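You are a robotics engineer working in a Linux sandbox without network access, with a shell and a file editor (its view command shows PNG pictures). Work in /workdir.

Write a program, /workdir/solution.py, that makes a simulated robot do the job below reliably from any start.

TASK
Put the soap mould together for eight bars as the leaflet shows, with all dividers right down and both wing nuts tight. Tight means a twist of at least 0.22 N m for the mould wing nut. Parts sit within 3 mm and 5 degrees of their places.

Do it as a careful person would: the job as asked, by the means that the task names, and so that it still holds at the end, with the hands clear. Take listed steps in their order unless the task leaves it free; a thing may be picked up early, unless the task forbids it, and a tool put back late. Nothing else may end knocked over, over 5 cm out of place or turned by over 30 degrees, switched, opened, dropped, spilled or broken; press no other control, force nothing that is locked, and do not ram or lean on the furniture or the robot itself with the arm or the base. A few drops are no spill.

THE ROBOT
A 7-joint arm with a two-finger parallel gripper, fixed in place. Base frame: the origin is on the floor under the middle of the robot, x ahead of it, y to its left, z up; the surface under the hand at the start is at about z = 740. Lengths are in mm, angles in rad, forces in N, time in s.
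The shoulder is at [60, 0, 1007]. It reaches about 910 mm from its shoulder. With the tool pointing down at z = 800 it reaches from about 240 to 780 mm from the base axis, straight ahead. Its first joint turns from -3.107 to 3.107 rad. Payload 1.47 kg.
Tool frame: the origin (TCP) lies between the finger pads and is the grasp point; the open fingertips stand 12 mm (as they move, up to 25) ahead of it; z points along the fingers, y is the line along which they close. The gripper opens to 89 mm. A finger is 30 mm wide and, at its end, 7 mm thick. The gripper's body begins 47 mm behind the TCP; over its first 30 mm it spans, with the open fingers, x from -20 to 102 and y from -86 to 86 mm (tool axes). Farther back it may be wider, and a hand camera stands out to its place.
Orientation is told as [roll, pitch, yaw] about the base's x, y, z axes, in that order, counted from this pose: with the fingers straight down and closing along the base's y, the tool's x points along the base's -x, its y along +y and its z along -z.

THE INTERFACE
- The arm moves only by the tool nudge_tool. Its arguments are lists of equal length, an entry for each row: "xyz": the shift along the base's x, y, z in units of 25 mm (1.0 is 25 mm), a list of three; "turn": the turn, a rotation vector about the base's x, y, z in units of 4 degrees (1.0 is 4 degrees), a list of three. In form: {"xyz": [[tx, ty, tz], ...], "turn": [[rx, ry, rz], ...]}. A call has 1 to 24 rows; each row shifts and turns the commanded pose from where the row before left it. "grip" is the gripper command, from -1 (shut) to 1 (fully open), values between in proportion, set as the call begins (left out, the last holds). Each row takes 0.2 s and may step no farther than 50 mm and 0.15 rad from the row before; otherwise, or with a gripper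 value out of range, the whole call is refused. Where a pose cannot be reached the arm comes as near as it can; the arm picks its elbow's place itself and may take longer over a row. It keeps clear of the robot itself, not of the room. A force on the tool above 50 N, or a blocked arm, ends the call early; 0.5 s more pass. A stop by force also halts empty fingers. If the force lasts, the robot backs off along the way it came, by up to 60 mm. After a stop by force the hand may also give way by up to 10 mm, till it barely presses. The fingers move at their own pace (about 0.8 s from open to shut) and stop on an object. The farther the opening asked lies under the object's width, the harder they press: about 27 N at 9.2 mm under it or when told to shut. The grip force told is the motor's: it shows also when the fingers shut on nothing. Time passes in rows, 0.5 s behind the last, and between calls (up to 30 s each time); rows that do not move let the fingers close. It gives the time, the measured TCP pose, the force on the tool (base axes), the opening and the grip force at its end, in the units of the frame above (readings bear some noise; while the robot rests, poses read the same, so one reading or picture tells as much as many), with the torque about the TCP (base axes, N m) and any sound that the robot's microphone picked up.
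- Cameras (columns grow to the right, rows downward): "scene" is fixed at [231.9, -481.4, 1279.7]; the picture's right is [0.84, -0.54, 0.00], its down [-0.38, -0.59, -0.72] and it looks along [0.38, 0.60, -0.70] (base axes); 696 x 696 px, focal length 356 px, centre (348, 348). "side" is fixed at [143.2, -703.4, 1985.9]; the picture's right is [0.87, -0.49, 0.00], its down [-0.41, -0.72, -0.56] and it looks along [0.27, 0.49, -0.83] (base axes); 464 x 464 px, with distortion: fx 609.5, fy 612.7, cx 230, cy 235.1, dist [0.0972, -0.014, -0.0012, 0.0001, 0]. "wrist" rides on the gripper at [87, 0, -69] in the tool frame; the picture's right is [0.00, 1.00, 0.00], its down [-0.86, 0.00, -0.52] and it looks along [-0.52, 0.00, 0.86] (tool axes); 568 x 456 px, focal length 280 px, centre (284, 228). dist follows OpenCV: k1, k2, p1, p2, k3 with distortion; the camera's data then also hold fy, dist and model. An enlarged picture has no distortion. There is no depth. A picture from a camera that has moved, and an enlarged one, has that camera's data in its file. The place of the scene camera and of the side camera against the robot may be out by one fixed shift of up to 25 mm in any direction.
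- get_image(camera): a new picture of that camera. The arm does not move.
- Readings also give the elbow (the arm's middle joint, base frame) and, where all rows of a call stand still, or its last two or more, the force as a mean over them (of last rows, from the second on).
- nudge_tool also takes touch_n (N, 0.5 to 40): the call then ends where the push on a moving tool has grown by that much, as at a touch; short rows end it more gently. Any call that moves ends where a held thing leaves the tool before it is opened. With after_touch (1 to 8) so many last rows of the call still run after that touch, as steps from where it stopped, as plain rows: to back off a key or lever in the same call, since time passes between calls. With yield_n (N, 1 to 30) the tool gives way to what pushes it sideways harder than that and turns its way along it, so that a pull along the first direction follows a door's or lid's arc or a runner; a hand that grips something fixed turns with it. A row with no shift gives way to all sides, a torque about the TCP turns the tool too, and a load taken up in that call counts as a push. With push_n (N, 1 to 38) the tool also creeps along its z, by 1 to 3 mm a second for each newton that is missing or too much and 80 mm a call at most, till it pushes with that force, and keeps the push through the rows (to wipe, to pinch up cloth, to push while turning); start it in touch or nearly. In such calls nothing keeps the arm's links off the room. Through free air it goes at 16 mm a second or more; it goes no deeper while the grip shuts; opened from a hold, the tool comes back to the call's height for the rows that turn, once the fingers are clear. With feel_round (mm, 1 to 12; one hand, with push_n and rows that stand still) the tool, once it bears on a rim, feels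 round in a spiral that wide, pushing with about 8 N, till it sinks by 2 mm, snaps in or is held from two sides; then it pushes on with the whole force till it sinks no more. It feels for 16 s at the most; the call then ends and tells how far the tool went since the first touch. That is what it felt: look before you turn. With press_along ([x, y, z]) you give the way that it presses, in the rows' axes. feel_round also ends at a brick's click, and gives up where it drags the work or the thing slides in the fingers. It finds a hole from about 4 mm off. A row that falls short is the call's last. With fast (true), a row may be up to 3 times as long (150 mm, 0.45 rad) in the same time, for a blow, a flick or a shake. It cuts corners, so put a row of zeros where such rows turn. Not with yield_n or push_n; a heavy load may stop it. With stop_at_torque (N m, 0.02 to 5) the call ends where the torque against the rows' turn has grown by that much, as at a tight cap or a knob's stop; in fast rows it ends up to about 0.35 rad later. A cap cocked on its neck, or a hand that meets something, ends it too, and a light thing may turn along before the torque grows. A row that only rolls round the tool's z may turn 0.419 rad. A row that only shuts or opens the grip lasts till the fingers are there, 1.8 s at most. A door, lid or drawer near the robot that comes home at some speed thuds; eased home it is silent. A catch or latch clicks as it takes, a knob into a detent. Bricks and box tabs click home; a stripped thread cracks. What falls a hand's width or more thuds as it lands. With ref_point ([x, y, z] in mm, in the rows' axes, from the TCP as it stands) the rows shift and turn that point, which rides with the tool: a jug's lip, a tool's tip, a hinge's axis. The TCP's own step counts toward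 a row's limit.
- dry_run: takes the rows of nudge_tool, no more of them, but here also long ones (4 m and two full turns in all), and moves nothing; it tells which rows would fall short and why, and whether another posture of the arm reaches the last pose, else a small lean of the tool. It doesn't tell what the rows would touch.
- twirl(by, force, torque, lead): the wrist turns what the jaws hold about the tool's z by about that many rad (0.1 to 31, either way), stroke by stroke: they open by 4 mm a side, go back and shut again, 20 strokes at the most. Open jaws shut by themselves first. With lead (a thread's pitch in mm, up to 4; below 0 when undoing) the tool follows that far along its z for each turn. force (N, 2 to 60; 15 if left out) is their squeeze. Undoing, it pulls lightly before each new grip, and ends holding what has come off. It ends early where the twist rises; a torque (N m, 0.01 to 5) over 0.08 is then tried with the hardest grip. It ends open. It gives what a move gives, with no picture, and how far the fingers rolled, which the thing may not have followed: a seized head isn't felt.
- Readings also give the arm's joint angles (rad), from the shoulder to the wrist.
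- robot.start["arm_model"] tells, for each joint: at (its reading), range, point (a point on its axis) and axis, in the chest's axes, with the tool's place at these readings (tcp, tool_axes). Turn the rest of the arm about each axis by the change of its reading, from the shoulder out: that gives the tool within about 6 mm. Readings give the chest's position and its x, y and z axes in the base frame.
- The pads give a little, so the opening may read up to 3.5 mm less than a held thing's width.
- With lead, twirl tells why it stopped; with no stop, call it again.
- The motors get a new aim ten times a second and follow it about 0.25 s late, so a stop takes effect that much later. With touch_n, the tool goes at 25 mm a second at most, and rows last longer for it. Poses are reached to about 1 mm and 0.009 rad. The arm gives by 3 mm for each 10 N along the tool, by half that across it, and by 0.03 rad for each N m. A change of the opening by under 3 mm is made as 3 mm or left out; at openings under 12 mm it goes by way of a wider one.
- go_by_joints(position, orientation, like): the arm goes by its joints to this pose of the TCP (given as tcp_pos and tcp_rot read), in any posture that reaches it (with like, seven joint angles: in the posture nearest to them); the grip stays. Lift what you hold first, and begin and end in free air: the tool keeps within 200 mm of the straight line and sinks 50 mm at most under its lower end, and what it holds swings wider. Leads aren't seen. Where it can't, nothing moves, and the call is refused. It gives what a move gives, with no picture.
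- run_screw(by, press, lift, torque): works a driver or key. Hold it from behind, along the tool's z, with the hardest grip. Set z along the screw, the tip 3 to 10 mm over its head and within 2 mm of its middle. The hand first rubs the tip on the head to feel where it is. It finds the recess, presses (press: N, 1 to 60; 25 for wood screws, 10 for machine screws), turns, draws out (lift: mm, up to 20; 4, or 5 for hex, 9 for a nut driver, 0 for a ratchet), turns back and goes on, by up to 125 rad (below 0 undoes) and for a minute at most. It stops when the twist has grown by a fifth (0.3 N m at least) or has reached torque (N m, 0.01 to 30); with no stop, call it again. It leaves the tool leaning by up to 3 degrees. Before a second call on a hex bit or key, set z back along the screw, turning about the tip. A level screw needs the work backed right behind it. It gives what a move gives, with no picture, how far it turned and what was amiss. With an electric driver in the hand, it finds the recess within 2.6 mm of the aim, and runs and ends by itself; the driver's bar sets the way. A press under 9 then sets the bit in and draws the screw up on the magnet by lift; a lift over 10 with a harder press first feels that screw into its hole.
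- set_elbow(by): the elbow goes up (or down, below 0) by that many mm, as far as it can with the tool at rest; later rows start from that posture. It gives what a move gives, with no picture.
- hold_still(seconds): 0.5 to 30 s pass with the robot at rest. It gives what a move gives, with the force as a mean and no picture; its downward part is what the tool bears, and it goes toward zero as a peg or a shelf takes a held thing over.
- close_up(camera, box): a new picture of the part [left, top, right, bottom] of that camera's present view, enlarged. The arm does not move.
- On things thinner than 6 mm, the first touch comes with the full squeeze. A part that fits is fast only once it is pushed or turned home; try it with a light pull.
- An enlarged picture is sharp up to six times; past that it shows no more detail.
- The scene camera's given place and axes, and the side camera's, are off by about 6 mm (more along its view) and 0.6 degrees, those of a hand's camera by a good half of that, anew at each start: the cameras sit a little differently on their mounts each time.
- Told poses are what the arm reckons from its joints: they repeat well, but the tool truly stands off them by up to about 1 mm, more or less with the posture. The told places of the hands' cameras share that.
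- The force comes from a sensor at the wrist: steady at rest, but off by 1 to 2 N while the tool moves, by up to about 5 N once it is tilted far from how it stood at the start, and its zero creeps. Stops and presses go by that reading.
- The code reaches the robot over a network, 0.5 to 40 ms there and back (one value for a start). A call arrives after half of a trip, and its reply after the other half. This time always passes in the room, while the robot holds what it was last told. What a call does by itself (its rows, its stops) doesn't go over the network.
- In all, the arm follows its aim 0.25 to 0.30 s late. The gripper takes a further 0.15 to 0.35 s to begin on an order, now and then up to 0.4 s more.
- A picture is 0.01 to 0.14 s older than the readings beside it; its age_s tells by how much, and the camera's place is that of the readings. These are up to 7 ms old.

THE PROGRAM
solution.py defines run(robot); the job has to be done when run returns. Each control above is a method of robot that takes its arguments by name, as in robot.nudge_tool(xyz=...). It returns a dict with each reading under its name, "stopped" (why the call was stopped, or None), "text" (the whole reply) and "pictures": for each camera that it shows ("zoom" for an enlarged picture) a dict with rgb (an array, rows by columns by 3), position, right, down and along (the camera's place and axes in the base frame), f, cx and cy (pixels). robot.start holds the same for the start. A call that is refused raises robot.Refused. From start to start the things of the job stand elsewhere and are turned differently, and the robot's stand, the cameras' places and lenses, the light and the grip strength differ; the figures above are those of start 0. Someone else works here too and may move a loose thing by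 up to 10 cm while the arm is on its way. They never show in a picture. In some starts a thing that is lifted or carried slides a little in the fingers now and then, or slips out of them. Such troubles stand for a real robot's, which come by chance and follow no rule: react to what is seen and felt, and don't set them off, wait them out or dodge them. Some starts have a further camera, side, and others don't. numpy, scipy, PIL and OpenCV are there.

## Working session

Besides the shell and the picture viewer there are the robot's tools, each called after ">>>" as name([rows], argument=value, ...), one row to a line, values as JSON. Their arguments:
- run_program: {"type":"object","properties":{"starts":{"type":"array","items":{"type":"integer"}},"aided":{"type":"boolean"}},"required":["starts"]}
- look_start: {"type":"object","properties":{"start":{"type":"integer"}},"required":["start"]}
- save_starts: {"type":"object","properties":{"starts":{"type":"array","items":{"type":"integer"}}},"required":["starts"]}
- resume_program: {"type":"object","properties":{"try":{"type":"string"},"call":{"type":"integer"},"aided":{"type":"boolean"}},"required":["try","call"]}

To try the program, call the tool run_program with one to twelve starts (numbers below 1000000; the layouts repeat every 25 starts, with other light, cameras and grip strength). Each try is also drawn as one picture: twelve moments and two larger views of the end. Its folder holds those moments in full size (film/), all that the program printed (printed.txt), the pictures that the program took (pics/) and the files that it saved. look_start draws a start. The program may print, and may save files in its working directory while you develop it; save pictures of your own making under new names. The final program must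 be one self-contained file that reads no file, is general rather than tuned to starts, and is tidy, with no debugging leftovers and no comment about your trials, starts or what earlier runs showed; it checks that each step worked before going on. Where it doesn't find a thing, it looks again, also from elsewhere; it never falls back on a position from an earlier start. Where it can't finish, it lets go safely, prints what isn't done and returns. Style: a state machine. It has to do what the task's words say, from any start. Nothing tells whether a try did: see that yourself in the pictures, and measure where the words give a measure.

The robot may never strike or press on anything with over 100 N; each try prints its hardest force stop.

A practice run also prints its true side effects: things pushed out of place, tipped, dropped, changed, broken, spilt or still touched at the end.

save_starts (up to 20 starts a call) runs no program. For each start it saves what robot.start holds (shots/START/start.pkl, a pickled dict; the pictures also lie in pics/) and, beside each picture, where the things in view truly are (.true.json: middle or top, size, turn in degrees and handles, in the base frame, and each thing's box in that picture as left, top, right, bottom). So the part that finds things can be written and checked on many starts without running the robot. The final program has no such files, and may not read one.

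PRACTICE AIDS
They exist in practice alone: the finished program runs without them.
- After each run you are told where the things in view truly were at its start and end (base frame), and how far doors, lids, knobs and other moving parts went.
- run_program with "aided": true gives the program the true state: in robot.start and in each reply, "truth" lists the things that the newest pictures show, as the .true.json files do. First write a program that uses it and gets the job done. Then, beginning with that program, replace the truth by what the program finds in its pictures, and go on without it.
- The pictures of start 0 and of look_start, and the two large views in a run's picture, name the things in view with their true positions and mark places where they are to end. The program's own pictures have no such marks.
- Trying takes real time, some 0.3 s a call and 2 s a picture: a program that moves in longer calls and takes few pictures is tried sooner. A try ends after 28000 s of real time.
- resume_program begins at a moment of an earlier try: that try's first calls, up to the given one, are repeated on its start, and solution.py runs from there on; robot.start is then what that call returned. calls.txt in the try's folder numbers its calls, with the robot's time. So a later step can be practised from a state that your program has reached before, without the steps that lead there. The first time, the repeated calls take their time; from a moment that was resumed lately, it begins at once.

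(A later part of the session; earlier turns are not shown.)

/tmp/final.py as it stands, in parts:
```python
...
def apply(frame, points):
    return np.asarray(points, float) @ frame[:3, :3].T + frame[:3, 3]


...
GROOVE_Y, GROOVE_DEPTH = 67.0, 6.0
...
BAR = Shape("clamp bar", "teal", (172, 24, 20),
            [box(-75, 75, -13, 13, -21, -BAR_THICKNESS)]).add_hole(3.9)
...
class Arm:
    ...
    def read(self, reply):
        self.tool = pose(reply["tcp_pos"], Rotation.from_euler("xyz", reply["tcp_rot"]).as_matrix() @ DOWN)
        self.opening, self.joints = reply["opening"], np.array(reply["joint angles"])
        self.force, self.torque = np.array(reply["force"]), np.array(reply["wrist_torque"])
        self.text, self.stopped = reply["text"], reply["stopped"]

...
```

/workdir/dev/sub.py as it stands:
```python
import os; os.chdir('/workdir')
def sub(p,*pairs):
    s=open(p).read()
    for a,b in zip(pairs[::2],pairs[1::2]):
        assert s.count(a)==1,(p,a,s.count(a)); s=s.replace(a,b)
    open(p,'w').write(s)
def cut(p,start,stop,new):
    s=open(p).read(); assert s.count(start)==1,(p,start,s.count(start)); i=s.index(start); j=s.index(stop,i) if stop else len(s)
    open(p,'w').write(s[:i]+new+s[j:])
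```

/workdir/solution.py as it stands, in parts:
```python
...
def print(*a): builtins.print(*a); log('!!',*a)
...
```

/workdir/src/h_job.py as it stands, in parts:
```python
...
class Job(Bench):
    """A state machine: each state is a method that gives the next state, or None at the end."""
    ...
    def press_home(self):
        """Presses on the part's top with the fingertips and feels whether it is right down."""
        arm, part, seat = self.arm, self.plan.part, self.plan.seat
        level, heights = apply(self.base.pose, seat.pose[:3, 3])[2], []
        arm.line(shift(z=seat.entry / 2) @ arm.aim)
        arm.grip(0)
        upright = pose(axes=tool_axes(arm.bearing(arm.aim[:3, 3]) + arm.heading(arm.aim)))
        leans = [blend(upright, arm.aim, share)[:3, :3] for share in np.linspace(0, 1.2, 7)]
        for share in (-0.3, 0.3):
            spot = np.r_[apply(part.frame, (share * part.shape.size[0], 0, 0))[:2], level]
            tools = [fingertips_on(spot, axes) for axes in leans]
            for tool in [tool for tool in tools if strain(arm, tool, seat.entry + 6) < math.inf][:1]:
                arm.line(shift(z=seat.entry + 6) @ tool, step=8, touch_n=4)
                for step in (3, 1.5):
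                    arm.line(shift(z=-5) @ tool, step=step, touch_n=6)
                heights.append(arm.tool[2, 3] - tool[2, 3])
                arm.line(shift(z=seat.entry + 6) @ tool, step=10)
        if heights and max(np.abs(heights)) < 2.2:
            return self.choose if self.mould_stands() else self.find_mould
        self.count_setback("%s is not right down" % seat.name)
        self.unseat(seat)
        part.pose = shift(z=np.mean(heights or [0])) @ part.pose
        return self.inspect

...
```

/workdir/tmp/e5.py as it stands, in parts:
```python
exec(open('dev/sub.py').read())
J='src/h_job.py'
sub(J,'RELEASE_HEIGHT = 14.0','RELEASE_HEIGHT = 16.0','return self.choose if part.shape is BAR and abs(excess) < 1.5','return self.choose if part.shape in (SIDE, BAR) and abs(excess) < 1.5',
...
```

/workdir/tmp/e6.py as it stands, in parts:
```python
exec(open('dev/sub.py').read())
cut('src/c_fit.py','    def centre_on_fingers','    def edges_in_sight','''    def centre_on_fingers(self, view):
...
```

```bash
cd /workdir && cat > /tmp/e.py <<'EOF'
exec(open('dev/sub.py').read())
sub('src/h_job.py','''        for share in (-0.3, 0.3):
            spot = np.r_[apply(part.frame, (share * part.shape.size[0], 0, 0))[:2], level]
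''','''        spread = GROOVE_Y + 4 if part.shape is BAR else 0.3 * part.shape.size[0]  # an upturned bar is high at its ends
        for along in (-spread, spread):
            spot = np.r_[apply(part.frame, (along, 0, 0))[:2], level]
''')
EOF
python3 /tmp/e.py && cat dev/hooks.py | head -80; cat dev/x16.py | head -40
```

```text
# ======== dev hooks
import pickle, traceback, time
np.set_printoptions(precision=2, suppress=True, linewidth=200)
LOG=open('log.txt','w'); VIEWS=[]; CALLS=[0]
def log(*a): LOG.write("\n"+" ".join(map(str,a))); LOG.flush()
G0=0
def desc(T):
    r=Rotation.from_matrix(T[:3,:3]).as_euler('xyz')/DEG
    return '[%.2f %.2f %.2f | %.2f %.2f %.2f]'%(*T[:3,3],*r)
class Spy:
    def __init__(s,robot): s.r=robot; s.start=robot.start; s.Refused=robot.Refused; s.truth=robot.start.get('truth'); s.all={}; s.note(robot.start)
    def note(s,r):
        if r.get('truth'):
            s.truth=r['truth']
            for t in r['truth']: s.all[(t['name'],tuple(t['centre']))]=t
    def __getattr__(s,n):
        if n.startswith('__'): raise AttributeError(n)
        f=getattr(s.r,n)
        def g(**k):
            CALLS[0]+=1; r=f(**k); s.note(r)
            if 'tcp_pos' in r:
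                o=' '.join('%s=%s'%(a[:5],round(b,2) if isinstance(b,float) else b) for a,b in k.items() if a not in('xyz','turn','like','position','orientation'))
                st=r['stopped'] or ''; st='TOUCH'+st.split()[3] if 'force on the tool changed' in st else 'TORQ'+st.split()[3] if 'torque grew' in st else st
                LOG.write('\n #%d %s%s %s p %.1f %.1f %.1f F %.1f %.1f %.1f M %.2f %.2f %.2f o%.1f %s'%(CALLS[0],n[0],len(k.get('xyz',[])) or '',o,*r['tcp_pos'],*r['force'],*r['wrist_torque'],r['opening'],st)+' '.join(l for l in r['text'].split('\n') if 'ound' in l or 'short' in l))
            return r
        return g
_follow=Arm.follow
def follow(self,*a,**k):
    r=_follow(self,*a,**k); LOG.write(' e %.1f %.1f %.1f'%tuple((self.tool-self.aim)[:3,3])); return r
Arm.follow=follow
_look=Arm.look
def look(self,window=None):
    v=_look(self,window); v.n=len(VIEWS); v.call=CALLS[0]
    d={k:x for k,x in vars(v).items() if k not in('_keys','rgb')}; d['png']=cv2.imencode('.png',np.clip(v.rgb,0,255).astype(np.uint8))[1]
    VIEWS.append(d); return v
def mark(v,bodies,mount):
    if getattr(v,'n',1e9)<len(VIEWS): VIEWS[v.n].update(bodies=bodies,mount=mount.copy())
Arm.look=look
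_fit=Eye.fit
def fit(self,views,free,others=(),*a,**k):
    before={b:b.pose.copy() for b in free}
    m=_fit(self,views,free,others,*a,**k)
    if not getattr(self,'quiet',0):
        log('  fit v%s'%[v.n for v in views],'; '.join('%s%s %d/%d e%d d%s'%(ab(b.shape),'*' if b.held else '',m[b].found,m[b].seen,m[b].ends,change_between(before[b],b.pose)*[1,1,1,57.3,57.3,57.3]) for b in free if free[b].max()>1e-5))
        for v in views: mark(v,[(b.shape.name,v.frame_of(b).copy()) for b in list(free)],self.mount)
    return m
Eye.fit=fit
def ab(sh): return ''.join(w[0] for w in sh.name.split()).upper()
_best=Eye.best_fit
def best_fit(self,views,body,*a):
    self.quiet=1; b=body.pose.copy(); m=_best(self,views,body,*a); self.quiet=0
    log('  best v%s'%[v.n for v in views],ab(body.shape),'%d/%d e%d'%(m.found,m.seen,m.ends),desc(body.pose),'d%s'%(change_between(b,body.pose)*[1,1,1,57.3,57.3,57.3]))
    for v in views: mark(v,[(body.shape.name,v.frame_of(body).copy())],self.mount)
    return m
Eye.best_fit=best_fit
_rect=Search.rectangles
def rect(self,shape,att,area):
    r=_rect(self,shape,att,area); log('  rect',ab(shape),'%.2f'%r[0][0],desc(r[0][1])); return r
Search.rectangles=rect
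import builtins,warnings; warnings.simplefilter('ignore')
def print(*a): builtins.print(*a); log('!!',*a)
SH={'long mould side':SIDE,'short mould end':END,'long divider':LONG_DIVIDER,'cross divider':CROSS_DIVIDER,'teal clamp bar':BAR}
for _n in ('fit','search',):
    def _mk(f,n):
        def g(self,nut,*a):
            self.depth=getattr(self,'depth',0)+1; r=f(self,nut,*a); self.depth-=1
            if not self.depth:
                log('  nut',n,[v.n for v in self.views],'%.2f'%r,desc(nut.pose),'held' if nut.held else '')
                for v in self.views: mark(v,[('wing nut',v.frame_of(nut).copy())],self.eye.mount)
            return r
        return g
    setattr(NutOutline,_n,_mk(getattr(NutOutline,_n),_n))
G=globals()
class Pk(pickle.Pickler):
    def persistent_id(s,o):
        if isinstance(o,Spy): return 'ROBOT'
        if isinstance(o,(Shape,Body,type)):
            for k,v in G.items():
                if v is o and (not isinstance(o,type) or o.__module__==Spy.__module__): return k
# injected drops
class D: rng=None; left=None; count={}; P=(0.65,0.05); part=None
_f2=Arm.follow
JOB=[]
_init=Job.__init__
def init(self,robot):
    _init(self,robot); JOB.append(self)
    D.rng=np.random.default_rng(int(np.asarray(robot.start['pictures']['wrist']['rgb'],float).sum())%100000+SEED)
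    D.first=FIRST[D.rng.integers(len(FIRST))]
Job.__init__=init
FIRST=(0,2,4,5,8)
SEED=2
def follow2(self,poses,**k):
    if not self.holding or not JOB or not JOB[0].load:
        D.left=None; return _f2(self,poses,**k)
    job=JOB[0]
    if D.left is None:
        key=(job.load.shape.name,len(job.placed)); n=D.count.get(key,0)
        D.left=D.rng.uniform(0,36) if D.rng.random()<D.P[min(n,1)] and len(job.placed)>=D.first else 1e9
        D.count[key]=n+1
    prev=self.aim
    for i,p in enumerate(poses):
        d,a=gap(prev,p); prev=p
        D.left-=1 if d>15 or a>.05 else .12
        if D.left<0 and 'grip' not in k and 'push_n' not in k:
            if i and not _f2(self,poses[:i],**k): return False
            self.holding=False; D.left=None
            log('DROP',ab(job.load.shape),'at',desc(self.tool@job.load.pose),'in base',apply(inv(job.base.pose),apply(self.tool@job.load.pose,job.load.shape.middle)))
            rest=poses[i:i+4]; rest+=[rest[-1]]*(5-len(rest))
            _f2(self,rest,grip=float(np.clip(2*(self.opening+9)/FULL_OPENING-1,-1,1)))
            self.grip(0)
            if self.opening>1.2:
                log('DROP did not fall'); self.holding=True; D.left=1e9
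                return _f2(self,poses[i+4:],**k) if poses[i+4:] else True
            raise Trouble("the part has left the fingers")
    return _f2(self,poses,**k)
Arm.follow=follow2
```

```bash
cd /workdir && sed 's/^SEED=2/SEED=3/' dev/x16.py > dev/x22.py && cat >> dev/x22.py <<'EOF'
_sink=Job.sink
def sink(self):
    r=_sink(self)
    return self.press_home if self.plan.part.shape is BAR else r
Job.sink=sink
EOF
./mk dev/x22.py && awk 'length>120' src/*.py; tail -30 dev/hooks.py | cut -c1-170
```

```text
    import inspect,re
    src=open(__file__).read() if '__file__' in G else open('solution.py').read()
    names=set(re.findall(r'(?:return|else|state =|state,) self\.(\w+)(?![\w(.\[])',src))
    for name,f in list(vars(Job).items()):
        if callable(f) and name in names:
            def mk(f,name):
                def g(self):
                    log('==',name,'#%d'%CALLS[0],*([ab(self.plan.part.shape),'c%.1f'%self.plan.grasp.cost,'seat' if self.plan.seat else desc(self.plan.rest[-1])] if name=
                    if name in CK: Pk(open('ck_%d_%s.pkl'%(CALLS[0],name),'wb')).dump(self)
                    return f(self)
                g.__name__=name
                return g
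            setattr(Job,name,mk(f,name))
CK=('choose','study_nut','screw','carry_nut','search','recover','carry'); RESUME=None
_cs=Job.count_setback
def count_setback(self,reason):
    if isinstance(reason,Exception) and not isinstance(reason,Trouble): log(''.join(traceback.format_exception(reason)))
    _cs(self,reason)
Job.count_setback=count_setback
def dump(): pickle.dump(VIEWS,open('views.pkl','wb'))
def run(robot):
    wrap_states(); t0=time.process_time()
    if RESUME:
        u=Un(open(RESUME,'rb')); u.robot=Spy(robot); job=u.load(); job.arm.__dict__.setdefault('out_of_reach',[]); job.__dict__.setdefault('rests_used',[]); n,st=RESUME.s
    else: job=Job(Spy(robot))
    try: job.run()
    except Exception: log(traceback.format_exc()); print(traceback.format_exc()[-400:])
    for s in job.seats:
        if s.part: log(s.name,desc(inv(s.pose)@s.part.pose))
    import resource; log('cpu',time.process_time()-t0,'MB',resource.getrusage(0).ru_maxrss//1024); dump()
```

>>> run_program(starts=[201,206,210,215])

```text
start 201: the program ran to its end; ended at 1535 s after 1002 calls; force stops 0; side effects: none; picture: runs/055_start201/film.png
truly, at the start (base frame, mm): soap mould base middle [590.0, -1.0, 786.0], turned 30.0 degrees; long mould side middle [729.0, 339.0, 768.0], turned -100.0 degrees; long mould side middle [381.0, 279.0, 772.0], turned -152.0 degrees; short mould end middle [535.0, -187.0, 771.0], turned -180.0 degrees; short mould end middle [535.0, -363.0, 771.0], turned 0.0 degrees; long divider middle [535.0, 332.0, 771.0], turned -90.0 degrees; cross divider middle [535.0, -231.0, 771.0], turned 0.0 degrees; cross divider middle [535.0, -275.0, 771.0], turned 0.0 degrees; cross divider middle [535.0, -319.0, 771.0], turned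 0.0 degrees; teal clamp bar middle [636.0, 307.0, 750.0], turned -93.0 degrees; teal clamp bar middle [708.0, -234.0, 750.0], turned -165.0 degrees; mould wing nut middle [530.0, -491.0, 748.0], turned 10.0 degrees; mould wing nut middle [477.0, -424.0, 749.0], turned 20.0 degrees
truly, at the end (base frame, mm): soap mould base middle [590.0, 0.0, 786.0], turned 30.0 degrees; long mould side middle [624.0, -58.0, 783.0], turned 30.0 degrees; long mould side middle [557.0, 58.0, 783.0], turned -150.0 degrees; short mould end middle [685.0, 53.0, 786.0], turned 120.0 degrees; short mould end middle [497.0, -54.0, 786.0], turned -60.0 degrees; long divider middle [591.0, 0.0, 786.0], turned -150.0 degrees; cross divider middle [545.0, -27.0, 786.0], turned -60.0 degrees; cross divider middle [636.0, 26.0, 786.0], turned -60.0 degrees; cross divider middle [590.0, -1.0, 786.0], turned -60.0 degrees; teal clamp bar middle [485.0, -61.0, 813.0], turned 120.0 degrees; teal clamp bar middle [697.0, 60.0, 813.0], turned 120.0 degrees; mould wing nut middle [484.0, -61.0, 832.0], turned 44.0 degrees; mould wing nut middle [696.0, 61.0, 832.0], turned 56.0 degrees; soap mould leaflet middle [946.0, 61.0, 873.0], turned -89.0 degrees
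Setback: the part has left the fingers
Setback: the part has left the fingers
Setback: the cross divider has to be gripped anew
Setback: the fingers have not closed on the clamp bar
Setback: the part has left the fingers
Setback: the part has left the fingers
Setback: the part has left the fingers
The mould is together.

start 206: the program ran to its end; ended at 1281 s after 800 calls; force stops 0; side effects: none; picture: runs/055_start206/film.png
truly, at the start (base frame, mm): soap mould base middle [546.0, 3.0, 786.0], turned 89.0 degrees; long mould side middle [286.0, 143.0, 768.0], turned -67.0 degrees; long mould side middle [585.0, 332.0, 774.0], turned 90.0 degrees; short mould end middle [535.0, -187.0, 771.0], turned -180.0 degrees; short mould end middle [535.0, -363.0, 771.0], turned 0.0 degrees; long divider middle [535.0, 332.0, 771.0], turned -90.0 degrees; cross divider middle [535.0, -231.0, 771.0], turned 0.0 degrees; cross divider middle [535.0, -275.0, 771.0], turned 0.0 degrees; cross divider middle [535.0, -319.0, 771.0], turned 0.0 degrees; teal clamp bar middle [671.0, 317.0, 750.0], turned -74.0 degrees; teal clamp bar middle [695.0, -182.0, 750.0], turned 103.0 degrees; mould wing nut middle [441.0, -416.0, 748.0], turned 148.0 degrees; mould wing nut middle [583.0, -480.0, 748.0], turned -19.0 degrees
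truly, at the end (base frame, mm): soap mould base middle [545.0, 3.0, 786.0], turned 88.0 degrees; long mould side middle [478.0, 4.0, 783.0], turned -92.0 degrees; long mould side middle [612.0, 1.0, 783.0], turned 88.0 degrees; short mould end middle [548.0, 111.0, 786.0], turned 178.0 degrees; short mould end middle [542.0, -106.0, 786.0], turned -2.0 degrees; long divider middle [545.0, 2.0, 786.0], turned -92.0 degrees; cross divider middle [547.0, 54.0, 786.0], turned -2.0 degrees; cross divider middle [546.0, 3.0, 786.0], turned -2.0 degrees; cross divider middle [544.0, -50.0, 786.0], turned -2.0 degrees; teal clamp bar middle [549.0, 124.0, 813.0], turned 179.0 degrees; teal clamp bar middle [541.0, -119.0, 813.0], turned 179.0 degrees; mould wing nut middle [548.0, 125.0, 832.0], turned -105.0 degrees; mould wing nut middle [541.0, -119.0, 832.0], turned 42.0 degrees; soap mould leaflet middle [890.0, 112.0, 873.0], turned -100.0 degrees
Setback: the part has left the fingers
The mould is together.

start 210: the program ran to its end; ended at 1884 s after 1156 calls; force stops 0; side effects: none; picture: runs/055_start210/film.png
truly, at the start (base frame, mm): soap mould base middle [457.0, 117.0, 786.0], turned -168.0 degrees; long mould side middle [392.0, 412.0, 768.0], turned -55.0 degrees; long mould side middle [585.0, 432.0, 774.0], turned 90.0 degrees; short mould end middle [535.0, -87.0, 771.0], turned -180.0 degrees; short mould end middle [535.0, -263.0, 771.0], turned 0.0 degrees; long divider middle [535.0, 432.0, 771.0], turned -90.0 degrees; cross divider middle [535.0, -131.0, 771.0], turned 0.0 degrees; cross divider middle [535.0, -175.0, 771.0], turned 0.0 degrees; cross divider middle [535.0, -219.0, 771.0], turned 0.0 degrees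; teal clamp bar middle [756.0, 399.0, 750.0], turned -139.0 degrees; teal clamp bar middle [711.0, -161.0, 750.0], turned 2.0 degrees; mould wing nut middle [502.0, -363.0, 748.0], turned 96.0 degrees; mould wing nut middle [684.0, -255.0, 748.0], turned 130.0 degrees
truly, at the end (base frame, mm): soap mould base middle [457.0, 117.0, 786.0], turned -168.0 degrees; long mould side middle [444.0, 183.0, 783.0], turned -168.0 degrees; long mould side middle [471.0, 51.0, 783.0], turned 12.0 degrees; short mould end middle [352.0, 95.0, 786.0], turned -78.0 degrees; short mould end middle [564.0, 138.0, 786.0], turned 102.0 degrees; long divider middle [458.0, 117.0, 786.0], turned -168.0 degrees; cross divider middle [457.0, 117.0, 786.0], turned 102.0 degrees; cross divider middle [508.0, 127.0, 786.0], turned -78.0 degrees; cross divider middle [407.0, 106.0, 786.0], turned 102.0 degrees; teal clamp bar middle [578.0, 142.0, 813.0], turned -78.0 degrees; teal clamp bar middle [338.0, 93.0, 813.0], turned 101.0 degrees; mould wing nut middle [577.0, 141.0, 832.0], turned -103.0 degrees; mould wing nut middle [338.0, 93.0, 832.0], turned -73.0 degrees
Setback: the part has left the fingers
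Setback: the part has left the fingers
Setback: the part has left the fingers
Setback: a cross divider is not where it was
Setback: the part has left the fingers
Setback: the part has left the fingers
Setback: the part has left the fingers
The mould is together.

start 215: the program ran to its end; ended at 1966 s after 1216 calls; force stops 0; side effects: none; picture: runs/055_start215/film.png
truly, at the start (base frame, mm): soap mould base middle [550.0, 2.0, 786.0], turned 88.0 degrees; long mould side middle [388.0, 304.0, 768.0], turned -83.0 degrees; long mould side middle [585.0, 332.0, 774.0], turned 90.0 degrees; short mould end middle [535.0, -187.0, 771.0], turned -180.0 degrees; short mould end middle [535.0, -363.0, 771.0], turned 0.0 degrees; long divider middle [535.0, 332.0, 771.0], turned -90.0 degrees; cross divider middle [535.0, -231.0, 771.0], turned 0.0 degrees; cross divider middle [535.0, -275.0, 771.0], turned 0.0 degrees; cross divider middle [535.0, -319.0, 771.0], turned 0.0 degrees; teal clamp bar middle [689.0, 238.0, 750.0], turned 32.0 degrees; teal clamp bar middle [758.0, -293.0, 750.0], turned -145.0 degrees; mould wing nut middle [387.0, -409.0, 748.0], turned -64.0 degrees; mould wing nut middle [657.0, -457.0, 748.0], turned 136.0 degrees
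truly, at the end (base frame, mm): soap mould base middle [549.0, 2.0, 786.0], turned 88.0 degrees; long mould side middle [482.0, 4.0, 783.0], turned -92.0 degrees; long mould side middle [617.0, -1.0, 783.0], turned 88.0 degrees; short mould end middle [554.0, 109.0, 786.0], turned 178.0 degrees; short mould end middle [545.0, -106.0, 786.0], turned -2.0 degrees; long divider middle [550.0, 1.0, 786.0], turned -92.0 degrees; cross divider middle [552.0, 53.0, 786.0], turned -2.0 degrees; cross divider middle [549.0, 1.0, 786.0], turned -2.0 degrees; cross divider middle [547.0, -51.0, 786.0], turned -2.0 degrees; teal clamp bar middle [555.0, 123.0, 813.0], turned 177.0 degrees; teal clamp bar middle [545.0, -120.0, 813.0], turned -2.0 degrees; mould wing nut middle [545.0, -120.0, 832.0], turned -110.0 degrees; mould wing nut middle [554.0, 123.0, 832.0], turned -112.0 degrees
Setback: the part has left the fingers
Setback: the part has left the fingers
Setback: the part has left the fingers
Setback: the part has left the fingers
Setback: a clamp bar has no room round it for the fingers
Setback: the part has left the fingers
Setback: the part has left the fingers
The mould is together.
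```

```bash
cd /workdir && cp -r src src_bak10 && cat src/[a-y]_*.py > solution.py && python3 -m py_compile solution.py && awk 'length>120' solution.py; grep -nE "open\(|pickle|truth|import os|start[0-9]|trial run|TODO|DEBUG" solution.py; grep -n "print(" solution.py; python3 -m pyflakes solution.py 2>&1 | head; python3 - <<'EOF'
import re
s=open('/workdir/solution.py').read()
names=set(re.findall(r'def (\w+)',s))|set(re.findall(r'^([A-Z_]+)\b',s,re.M))
print([n for n in names if len(re.findall(r'\b%s\b'%n,s))<2])
EOF
wc -l solution.py; md5sum solution.py
```

```text
1959:        print("Setback:", reason)
2499:        print("Not done:", ", ".join(seat.name for seat in self.seats if not seat.part))
2505:            print("The hand may not be clear:", trouble)
2510:        print("The mould is together." if self.mould_stands() else "The mould does not look as the leaflet shows it.")
python3.13: No module named pyflakes
[]
2695 solution.py
5dfe29545707885bb64aab7a24c954a1  solution.py
```

>>> run_program(starts=[18,19,20,21,22,23,24])

```text
start 18: the program ran to its end; ended at 1179 s after 755 calls; force stops 0; side effects: none; picture: runs/056_start18/film.png
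truly, at the start (base frame, mm): soap mould base middle [619.0, 3.0, 786.0], turned -139.0 degrees; long mould side middle [485.0, 332.0, 774.0], turned -90.0 degrees; long mould side middle [364.0, 319.0, 768.0], turned -52.0 degrees; short mould end middle [535.0, -187.0, 771.0], turned -180.0 degrees; short mould end middle [535.0, -363.0, 771.0], turned 0.0 degrees; long divider middle [535.0, 332.0, 771.0], turned -90.0 degrees; cross divider middle [535.0, -231.0, 771.0], turned 0.0 degrees; cross divider middle [535.0, -275.0, 771.0], turned 0.0 degrees; cross divider middle [535.0, -319.0, 771.0], turned 0.0 degrees; teal clamp bar middle [726.0, 419.0, 750.0], turned -26.0 degrees; teal clamp bar middle [683.0, -333.0, 750.0], turned -67.0 degrees; mould wing nut middle [411.0, -394.0, 748.0], turned -31.0 degrees; mould wing nut middle [555.0, -484.0, 748.0], turned 93.0 degrees
truly, at the end (base frame, mm): soap mould base middle [619.0, 3.0, 786.0], turned -140.0 degrees; long mould side middle [576.0, 54.0, 783.0], turned -140.0 degrees; long mould side middle [663.0, -48.0, 783.0], turned 40.0 degrees; short mould end middle [702.0, 73.0, 786.0], turned 130.0 degrees; short mould end middle [538.0, -67.0, 786.0], turned -50.0 degrees; long divider middle [620.0, 3.0, 786.0], turned -140.0 degrees; cross divider middle [580.0, -31.0, 786.0], turned -50.0 degrees; cross divider middle [660.0, 37.0, 786.0], turned -50.0 degrees; cross divider middle [619.0, 4.0, 786.0], turned -50.0 degrees; teal clamp bar middle [713.0, 82.0, 813.0], turned -50.0 degrees; teal clamp bar middle [527.0, -76.0, 813.0], turned 131.0 degrees; mould wing nut middle [712.0, 82.0, 832.0], turned -123.0 degrees; mould wing nut middle [526.0, -76.0, 832.0], turned -104.0 degrees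; soap mould leaflet middle [920.0, 93.0, 873.0], turned -92.0 degrees
The mould is together.

start 19: the program ran to its end; ended at 2013 s after 1118 calls; force stops 0; side effects: none; picture: runs/056_start19/film.png
truly, at the start (base frame, mm): soap mould base middle [726.0, -45.0, 786.0], turned -20.0 degrees; long mould side middle [535.0, 232.0, 774.0], turned -90.0 degrees; long mould side middle [417.0, 52.0, 768.0], turned -59.0 degrees; short mould end middle [585.0, -287.0, 771.0], turned -180.0 degrees; short mould end middle [585.0, -463.0, 771.0], turned 0.0 degrees; long divider middle [585.0, 232.0, 771.0], turned -90.0 degrees; cross divider middle [585.0, -331.0, 771.0], turned 0.0 degrees; cross divider middle [585.0, -375.0, 771.0], turned 0.0 degrees; cross divider middle [585.0, -419.0, 771.0], turned 0.0 degrees; teal clamp bar middle [739.0, 245.0, 750.0], turned 66.0 degrees; teal clamp bar middle [796.0, -303.0, 750.0], turned -66.0 degrees; mould wing nut middle [359.0, -447.0, 748.0], turned 142.0 degrees; mould wing nut middle [432.0, -308.0, 748.0], turned 85.0 degrees
truly, at the end (base frame, mm): soap mould base middle [694.0, -33.0, 786.0], turned -20.0 degrees; long mould side middle [718.0, 30.0, 783.0], turned 160.0 degrees; long mould side middle [671.0, -96.0, 783.0], turned -20.0 degrees; short mould end middle [593.0, 4.0, 786.0], turned -110.0 degrees; short mould end middle [556.0, -463.0, 771.0], turned 0.0 degrees; long divider middle [585.0, 232.0, 771.0], turned -90.0 degrees; cross divider middle [585.0, -331.0, 771.0], turned 0.0 degrees; cross divider middle [585.0, -375.0, 771.0], turned 0.0 degrees; cross divider middle [585.0, -419.0, 771.0], turned 0.0 degrees; teal clamp bar middle [739.0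, 245.0, 750.0], turned 66.0 degrees; teal clamp bar middle [796.0, -303.0, 750.0], turned -66.0 degrees; mould wing nut middle [359.0, -447.0, 748.0], turned 142.0 degrees; mould wing nut middle [432.0, -308.0, 748.0], turned 85.0 degrees
end has no room round it for the fingers
Setback: a short end is not where it was
Setback: a short end has no room round it for the fingers
Setback: a short end is not where it was
Setback: a short end has no room round it for the fingers
Setback: a short end is not where it was
Setback: a short end has no room round it for the fingers
Setback: a short end is not where it was
Setback: a short end has no room round it for the fingers
Setback: a short end is not where it was
Setback: a short end has no room round it for the fingers
Setback: a short end is not where it was
Setback: a short end has no room round it for the fingers
Setback: a short end is not where it was
Setback: a short end has no room round it for the fingers
Setback: a short end is not where it was
Setback: a short end has no room round it for the fingers
Setback: a short end is not where it was
Setback: a short end has no room round it for the fingers
Setback: a short end is not where it was
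Setback: a short end has no room round it for the fingers
Setback: a short end is not where it was
Setback: a short end has no room round it for the fingers
Setback: a short end is not where it was
Setback: a short end has no room round it for the fingers
Setback: a short end is not where it was
Setback: a short end has no room round it for the fingers
Setback: a short end is not where it was
Setback: a short end has no room round it for the fingers
Setback: a short end is not where it was
Setback: a short end has no room round it for the fingers
Setback: a short end is not where it was
Setback: a short end has no room round it for the fingers
Setback: a short end is not where it was
Setback: a short end has no room round it for the fingers
Setback: a short end is not where it was
Setback: a short end has no room round it for the fingers
Setback: a short end is not where it was
Setback: a short end has no room round it for the fingers
Setback: a short end is not where it was
Setback: a short end has no room round it for the fingers
Setback: a short end is not where it was
Setback: a short end has no room round it for the fingers
Setback: a short end is not where it was
Setback: a short end has no room round it for the fingers
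Setback: a short end is not where it was
Setback: a short end has no room round it for the fingers
Setback: a short end is not where it was
Not done: a short end, the long divider, a cross divider, a cross divider, a cross divider, a clamp bar, a clamp bar, a wing nut, a wing nut

start 20: the program ran to its end; ended at 1182 s after 749 calls; force stops 0; side effects: none; picture: runs/056_start20/film.png
truly, at the start (base frame, mm): soap mould base middle [406.0, 105.0, 786.0], turned -23.0 degrees; long mould side middle [485.0, 432.0, 774.0], turned -90.0 degrees; long mould side middle [684.0, 115.0, 768.0], turned 56.0 degrees; short mould end middle [535.0, -87.0, 771.0], turned -180.0 degrees; short mould end middle [535.0, -263.0, 771.0], turned 0.0 degrees; long divider middle [535.0, 432.0, 771.0], turned -90.0 degrees; cross divider middle [535.0, -131.0, 771.0], turned 0.0 degrees; cross divider middle [535.0, -175.0, 771.0], turned 0.0 degrees; cross divider middle [535.0, -219.0, 771.0], turned 0.0 degrees; teal clamp bar middle [759.0, 443.0, 750.0], turned 23.0 degrees; teal clamp bar middle [697.0, -191.0, 750.0], turned -129.0 degrees; mould wing nut middle [381.0, -184.0, 748.0], turned 143.0 degrees; mould wing nut middle [633.0, -344.0, 748.0], turned -6.0 degrees
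truly, at the end (base frame, mm): soap mould base middle [406.0, 104.0, 786.0], turned -23.0 degrees; long mould side middle [432.0, 166.0, 783.0], turned 157.0 degrees; long mould side middle [381.0, 42.0, 783.0], turned -23.0 degrees; short mould end middle [306.0, 145.0, 786.0], turned -113.0 degrees; short mould end middle [506.0, 63.0, 786.0], turned 67.0 degrees; long divider middle [407.0, 104.0, 786.0], turned 158.0 degrees; cross divider middle [454.0, 84.0, 786.0], turned 67.0 degrees; cross divider middle [358.0, 124.0, 786.0], turned -113.0 degrees; cross divider middle [407.0, 105.0, 786.0], turned 67.0 degrees; teal clamp bar middle [519.0, 57.0, 813.0], turned 68.0 degrees; teal clamp bar middle [294.0, 150.0, 813.0], turned -113.0 degrees; mould wing nut middle [519.0, 57.0, 832.0], turned -77.0 degrees; mould wing nut middle [294.0, 151.0, 832.0], turned -89.0 degrees
The mould is together.

start 21: the program ran to its end; ended at 1188 s after 763 calls; force stops 0; side effects: none; picture: runs/056_start21/film.png
truly, at the start (base frame, mm): soap mould base middle [628.0, 59.0, 786.0], turned -26.0 degrees; long mould side middle [485.0, 382.0, 774.0], turned -90.0 degrees; long mould side middle [408.0, 137.0, 768.0], turned -84.0 degrees; short mould end middle [535.0, -137.0, 771.0], turned -180.0 degrees; short mould end middle [535.0, -313.0, 771.0], turned 0.0 degrees; long divider middle [535.0, 382.0, 771.0], turned -90.0 degrees; cross divider middle [535.0, -181.0, 771.0], turned 0.0 degrees; cross divider middle [535.0, -225.0, 771.0], turned 0.0 degrees; cross divider middle [535.0, -269.0, 771.0], turned 0.0 degrees; teal clamp bar middle [733.0, 333.0, 750.0], turned -25.0 degrees; teal clamp bar middle [670.0, -211.0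, 750.0], turned 95.0 degrees; mould wing nut middle [323.0, -386.0, 748.0], turned 175.0 degrees; mould wing nut middle [476.0, -416.0, 748.0], turned -33.0 degrees
truly, at the end (base frame, mm): soap mould base middle [626.0, 59.0, 786.0], turned -26.0 degrees; long mould side middle [656.0, 119.0, 783.0], turned 154.0 degrees; long mould side middle [597.0, -1.0, 783.0], turned -26.0 degrees; short mould end middle [529.0, 107.0, 786.0], turned -116.0 degrees; short mould end middle [723.0, 10.0, 786.0], turned 64.0 degrees; long divider middle [627.0, 58.0, 786.0], turned 154.0 degrees; cross divider middle [673.0, 36.0, 786.0], turned -116.0 degrees; cross divider middle [580.0, 82.0, 786.0], turned 64.0 degrees; cross divider middle [627.0, 59.0, 786.0], turned 64.0 degrees; teal clamp bar middle [736.0, 5.0, 813.0], turned 64.0 degrees; teal clamp bar middle [518.0, 112.0, 813.0], turned -117.0 degrees; mould wing nut middle [517.0, 113.0, 832.0], turned -93.0 degrees; mould wing nut middle [736.0, 5.0, 832.0], turned -119.0 degrees; soap mould leaflet middle [939.0, 110.0, 873.0], turned -87.0 degrees
Setback: the part has left the fingers
The mould is together.

start 22: the program ran to its end; ended at 1169 s after 768 calls; force stops 0; side effects: none; picture: runs/056_start22/film.png
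truly, at the start (base frame, mm): soap mould base middle [608.0, 39.0, 786.0], turned -20.0 degrees; long mould side middle [485.0, 332.0, 774.0], turned -90.0 degrees; long mould side middle [585.0, 332.0, 774.0], turned 90.0 degrees; short mould end middle [535.0, -187.0, 771.0], turned 180.0 degrees; short mould end middle [535.0, -363.0, 771.0], turned 0.0 degrees; long divider middle [535.0, 332.0, 771.0], turned -90.0 degrees; cross divider middle [535.0, -231.0, 771.0], turned 0.0 degrees; cross divider middle [535.0, -275.0, 771.0], turned 0.0 degrees; cross divider middle [535.0, -319.0, 771.0], turned 0.0 degrees; teal clamp bar middle [732.0, 357.0, 750.0], turned 66.0 degrees; teal clamp bar middle [732.0, -209.0, 750.0], turned -14.0 degrees; mould wing nut middle [557.0, -518.0, 748.0], turned 36.0 degrees; mould wing nut middle [696.0, -338.0, 749.0], turned 23.0 degrees
truly, at the end (base frame, mm): soap mould base middle [607.0, 39.0, 786.0], turned -20.0 degrees; long mould side middle [630.0, 102.0, 783.0], turned 160.0 degrees; long mould side middle [584.0, -24.0, 783.0], turned -20.0 degrees; short mould end middle [505.0, 77.0, 786.0], turned -110.0 degrees; short mould end middle [708.0, 3.0, 786.0], turned 70.0 degrees; long divider middle [607.0, 39.0, 786.0], turned 160.0 degrees; cross divider middle [558.0, 57.0, 786.0], turned -110.0 degrees; cross divider middle [607.0, 39.0, 786.0], turned 70.0 degrees; cross divider middle [656.0, 22.0, 786.0], turned 70.0 degrees; teal clamp bar middle [493.0, 81.0, 813.0], turned -110.0 degrees; teal clamp bar middle [722.0, -3.0, 813.0], turned 70.0 degrees; mould wing nut middle [492.0, 81.0, 832.0], turned -116.0 degrees; mould wing nut middle [721.0, -3.0, 832.0], turned 83.0 degrees; soap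 mould leaflet middle [905.0, 78.0, 873.0], turned -87.0 degrees
The mould is together.

start 23: the program ran to its end; ended at 1198 s after 777 calls; force stops 0; side effects: none; picture: runs/056_start23/film.png
truly, at the start (base frame, mm): soap mould base middle [700.0, -4.0, 786.0], turned -92.0 degrees; long mould side middle [378.0, 343.0, 768.0], turned -134.0 degrees; long mould side middle [585.0, 332.0, 774.0], turned 90.0 degrees; short mould end middle [535.0, -187.0, 771.0], turned -180.0 degrees; short mould end middle [535.0, -363.0, 771.0], turned 0.0 degrees; long divider middle [535.0, 332.0, 771.0], turned -90.0 degrees; cross divider middle [535.0, -231.0, 771.0], turned 0.0 degrees; cross divider middle [535.0, -275.0, 771.0], turned 0.0 degrees; cross divider middle [535.0, -319.0, 771.0], turned 0.0 degrees; teal clamp bar middle [703.0, 236.0, 750.0], turned 148.0 degrees; teal clamp bar middle [764.0, -360.0, 750.0], turned -34.0 degrees; mould wing nut middle [382.0, -438.0, 748.0], turned -96.0 degrees; mould wing nut middle [553.0, -399.0, 748.0], turned -80.0 degrees
truly, at the end (base frame, mm): soap mould base middle [700.0, -4.0, 786.0], turned -92.0 degrees; long mould side middle [633.0, -2.0, 783.0], turned -92.0 degrees; long mould side middle [767.0, -7.0, 783.0], turned 88.0 degrees; short mould end middle [705.0, 104.0, 786.0], turned 178.0 degrees; short mould end middle [697.0, -112.0, 786.0], turned -2.0 degrees; long divider middle [701.0, -4.0, 786.0], turned -92.0 degrees; cross divider middle [701.0, -4.0, 786.0], turned -2.0 degrees; cross divider middle [699.0, -57.0, 786.0], turned -2.0 degrees; cross divider middle [703.0, 48.0, 786.0], turned -2.0 degrees; teal clamp bar middle [705.0, 118.0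, 813.0], turned 178.0 degrees; teal clamp bar middle [696.0, -126.0, 813.0], turned -2.0 degrees; mould wing nut middle [705.0, 118.0, 832.0], turned -108.0 degrees; mould wing nut middle [695.0, -126.0, 832.0], turned -103.0 degrees; soap mould leaflet middle [942.0, -12.0, 873.0], turned -89.0 degrees
Setback: the wing nut is not down yet
The mould is together.

start 24: the program ran to its end; ended at 2378 s after 1466 calls; force stops 0; side effects: none; picture: runs/056_start24/film.png
truly, at the start (base frame, mm): soap mould base middle [586.0, 12.0, 786.0], turned 10.0 degrees; long mould side middle [485.0, 332.0, 774.0], turned -90.0 degrees; long mould side middle [592.0, 297.0, 775.0], turned 80.0 degrees; short mould end middle [535.0, -187.0, 771.0], turned -180.0 degrees; short mould end middle [535.0, -363.0, 771.0], turned 0.0 degrees; long divider middle [535.0, 332.0, 771.0], turned -90.0 degrees; cross divider middle [535.0, -231.0, 771.0], turned 0.0 degrees; cross divider middle [535.0, -275.0, 771.0], turned 0.0 degrees; cross divider middle [535.0, -319.0, 771.0], turned 0.0 degrees; teal clamp bar middle [791.0, 273.0, 750.0], turned 176.0 degrees; teal clamp bar middle [674.0, -372.0, 750.0], turned 67.0 degrees; mould wing nut middle [354.0, -483.0, 748.0], turned -62.0 degrees; mould wing nut middle [517.0, -533.0, 748.0], turned -161.0 degrees
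truly, at the end (base frame, mm): soap mould base middle [586.0, 13.0, 786.0], turned 10.0 degrees; long mould side middle [574.0, 79.0, 783.0], turned -170.0 degrees; long mould side middle [598.0, -53.0, 783.0], turned 10.0 degrees; short mould end middle [692.0, 32.0, 786.0], turned 100.0 degrees; short mould end middle [479.0, -6.0, 786.0], turned -80.0 degrees; long divider middle [586.0, 13.0, 786.0], turned -170.0 degrees; cross divider middle [534.0, 4.0, 786.0], turned 100.0 degrees; cross divider middle [586.0, 13.0, 786.0], turned 100.0 degrees; cross divider middle [637.0, 23.0, 786.0], turned 100.0 degrees; teal clamp bar middle [466.0, -8.0, 813.0], turned -80.0 degrees; teal clamp bar middle [706.0, 34.0, 813.0], turned 100.0 degrees; mould wing nut middle [706.0, 34.0, 832.0], turned -95.0 degrees; mould wing nut middle [465.0, -9.0, 832.0], turned -117.0 degrees; soap mould leaflet middle [929.0, -2.0, 873.0], turned -90.0 degrees
Setback: the long side is stuck
Setback: the long side is stuck
Setback: the long side is stuck
Setback: the long side is stuck
Setback: the long side is stuck
Setback: the long side is stuck
Setback: the long side is stuck
Setback: the long side is stuck
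Setback: the long side is stuck
Setback: the long side is stuck
Setback: the long side is stuck
Setback: the long side is stuck
Setback: the long side is stuck
Setback: the long side is stuck
Setback: the long side is stuck
Setback: the long side is stuck
Setback: the long side is stuck
Setback: the long side is stuck
Setback: a long side is not where it was
Setback: the long side is stuck
Setback: the long side is stuck
Setback: the long side is stuck
Setback: the long side is stuck
Setback: the long side is stuck
Setback: the long side is stuck
Setback: the long side is stuck
The mould is together.
```

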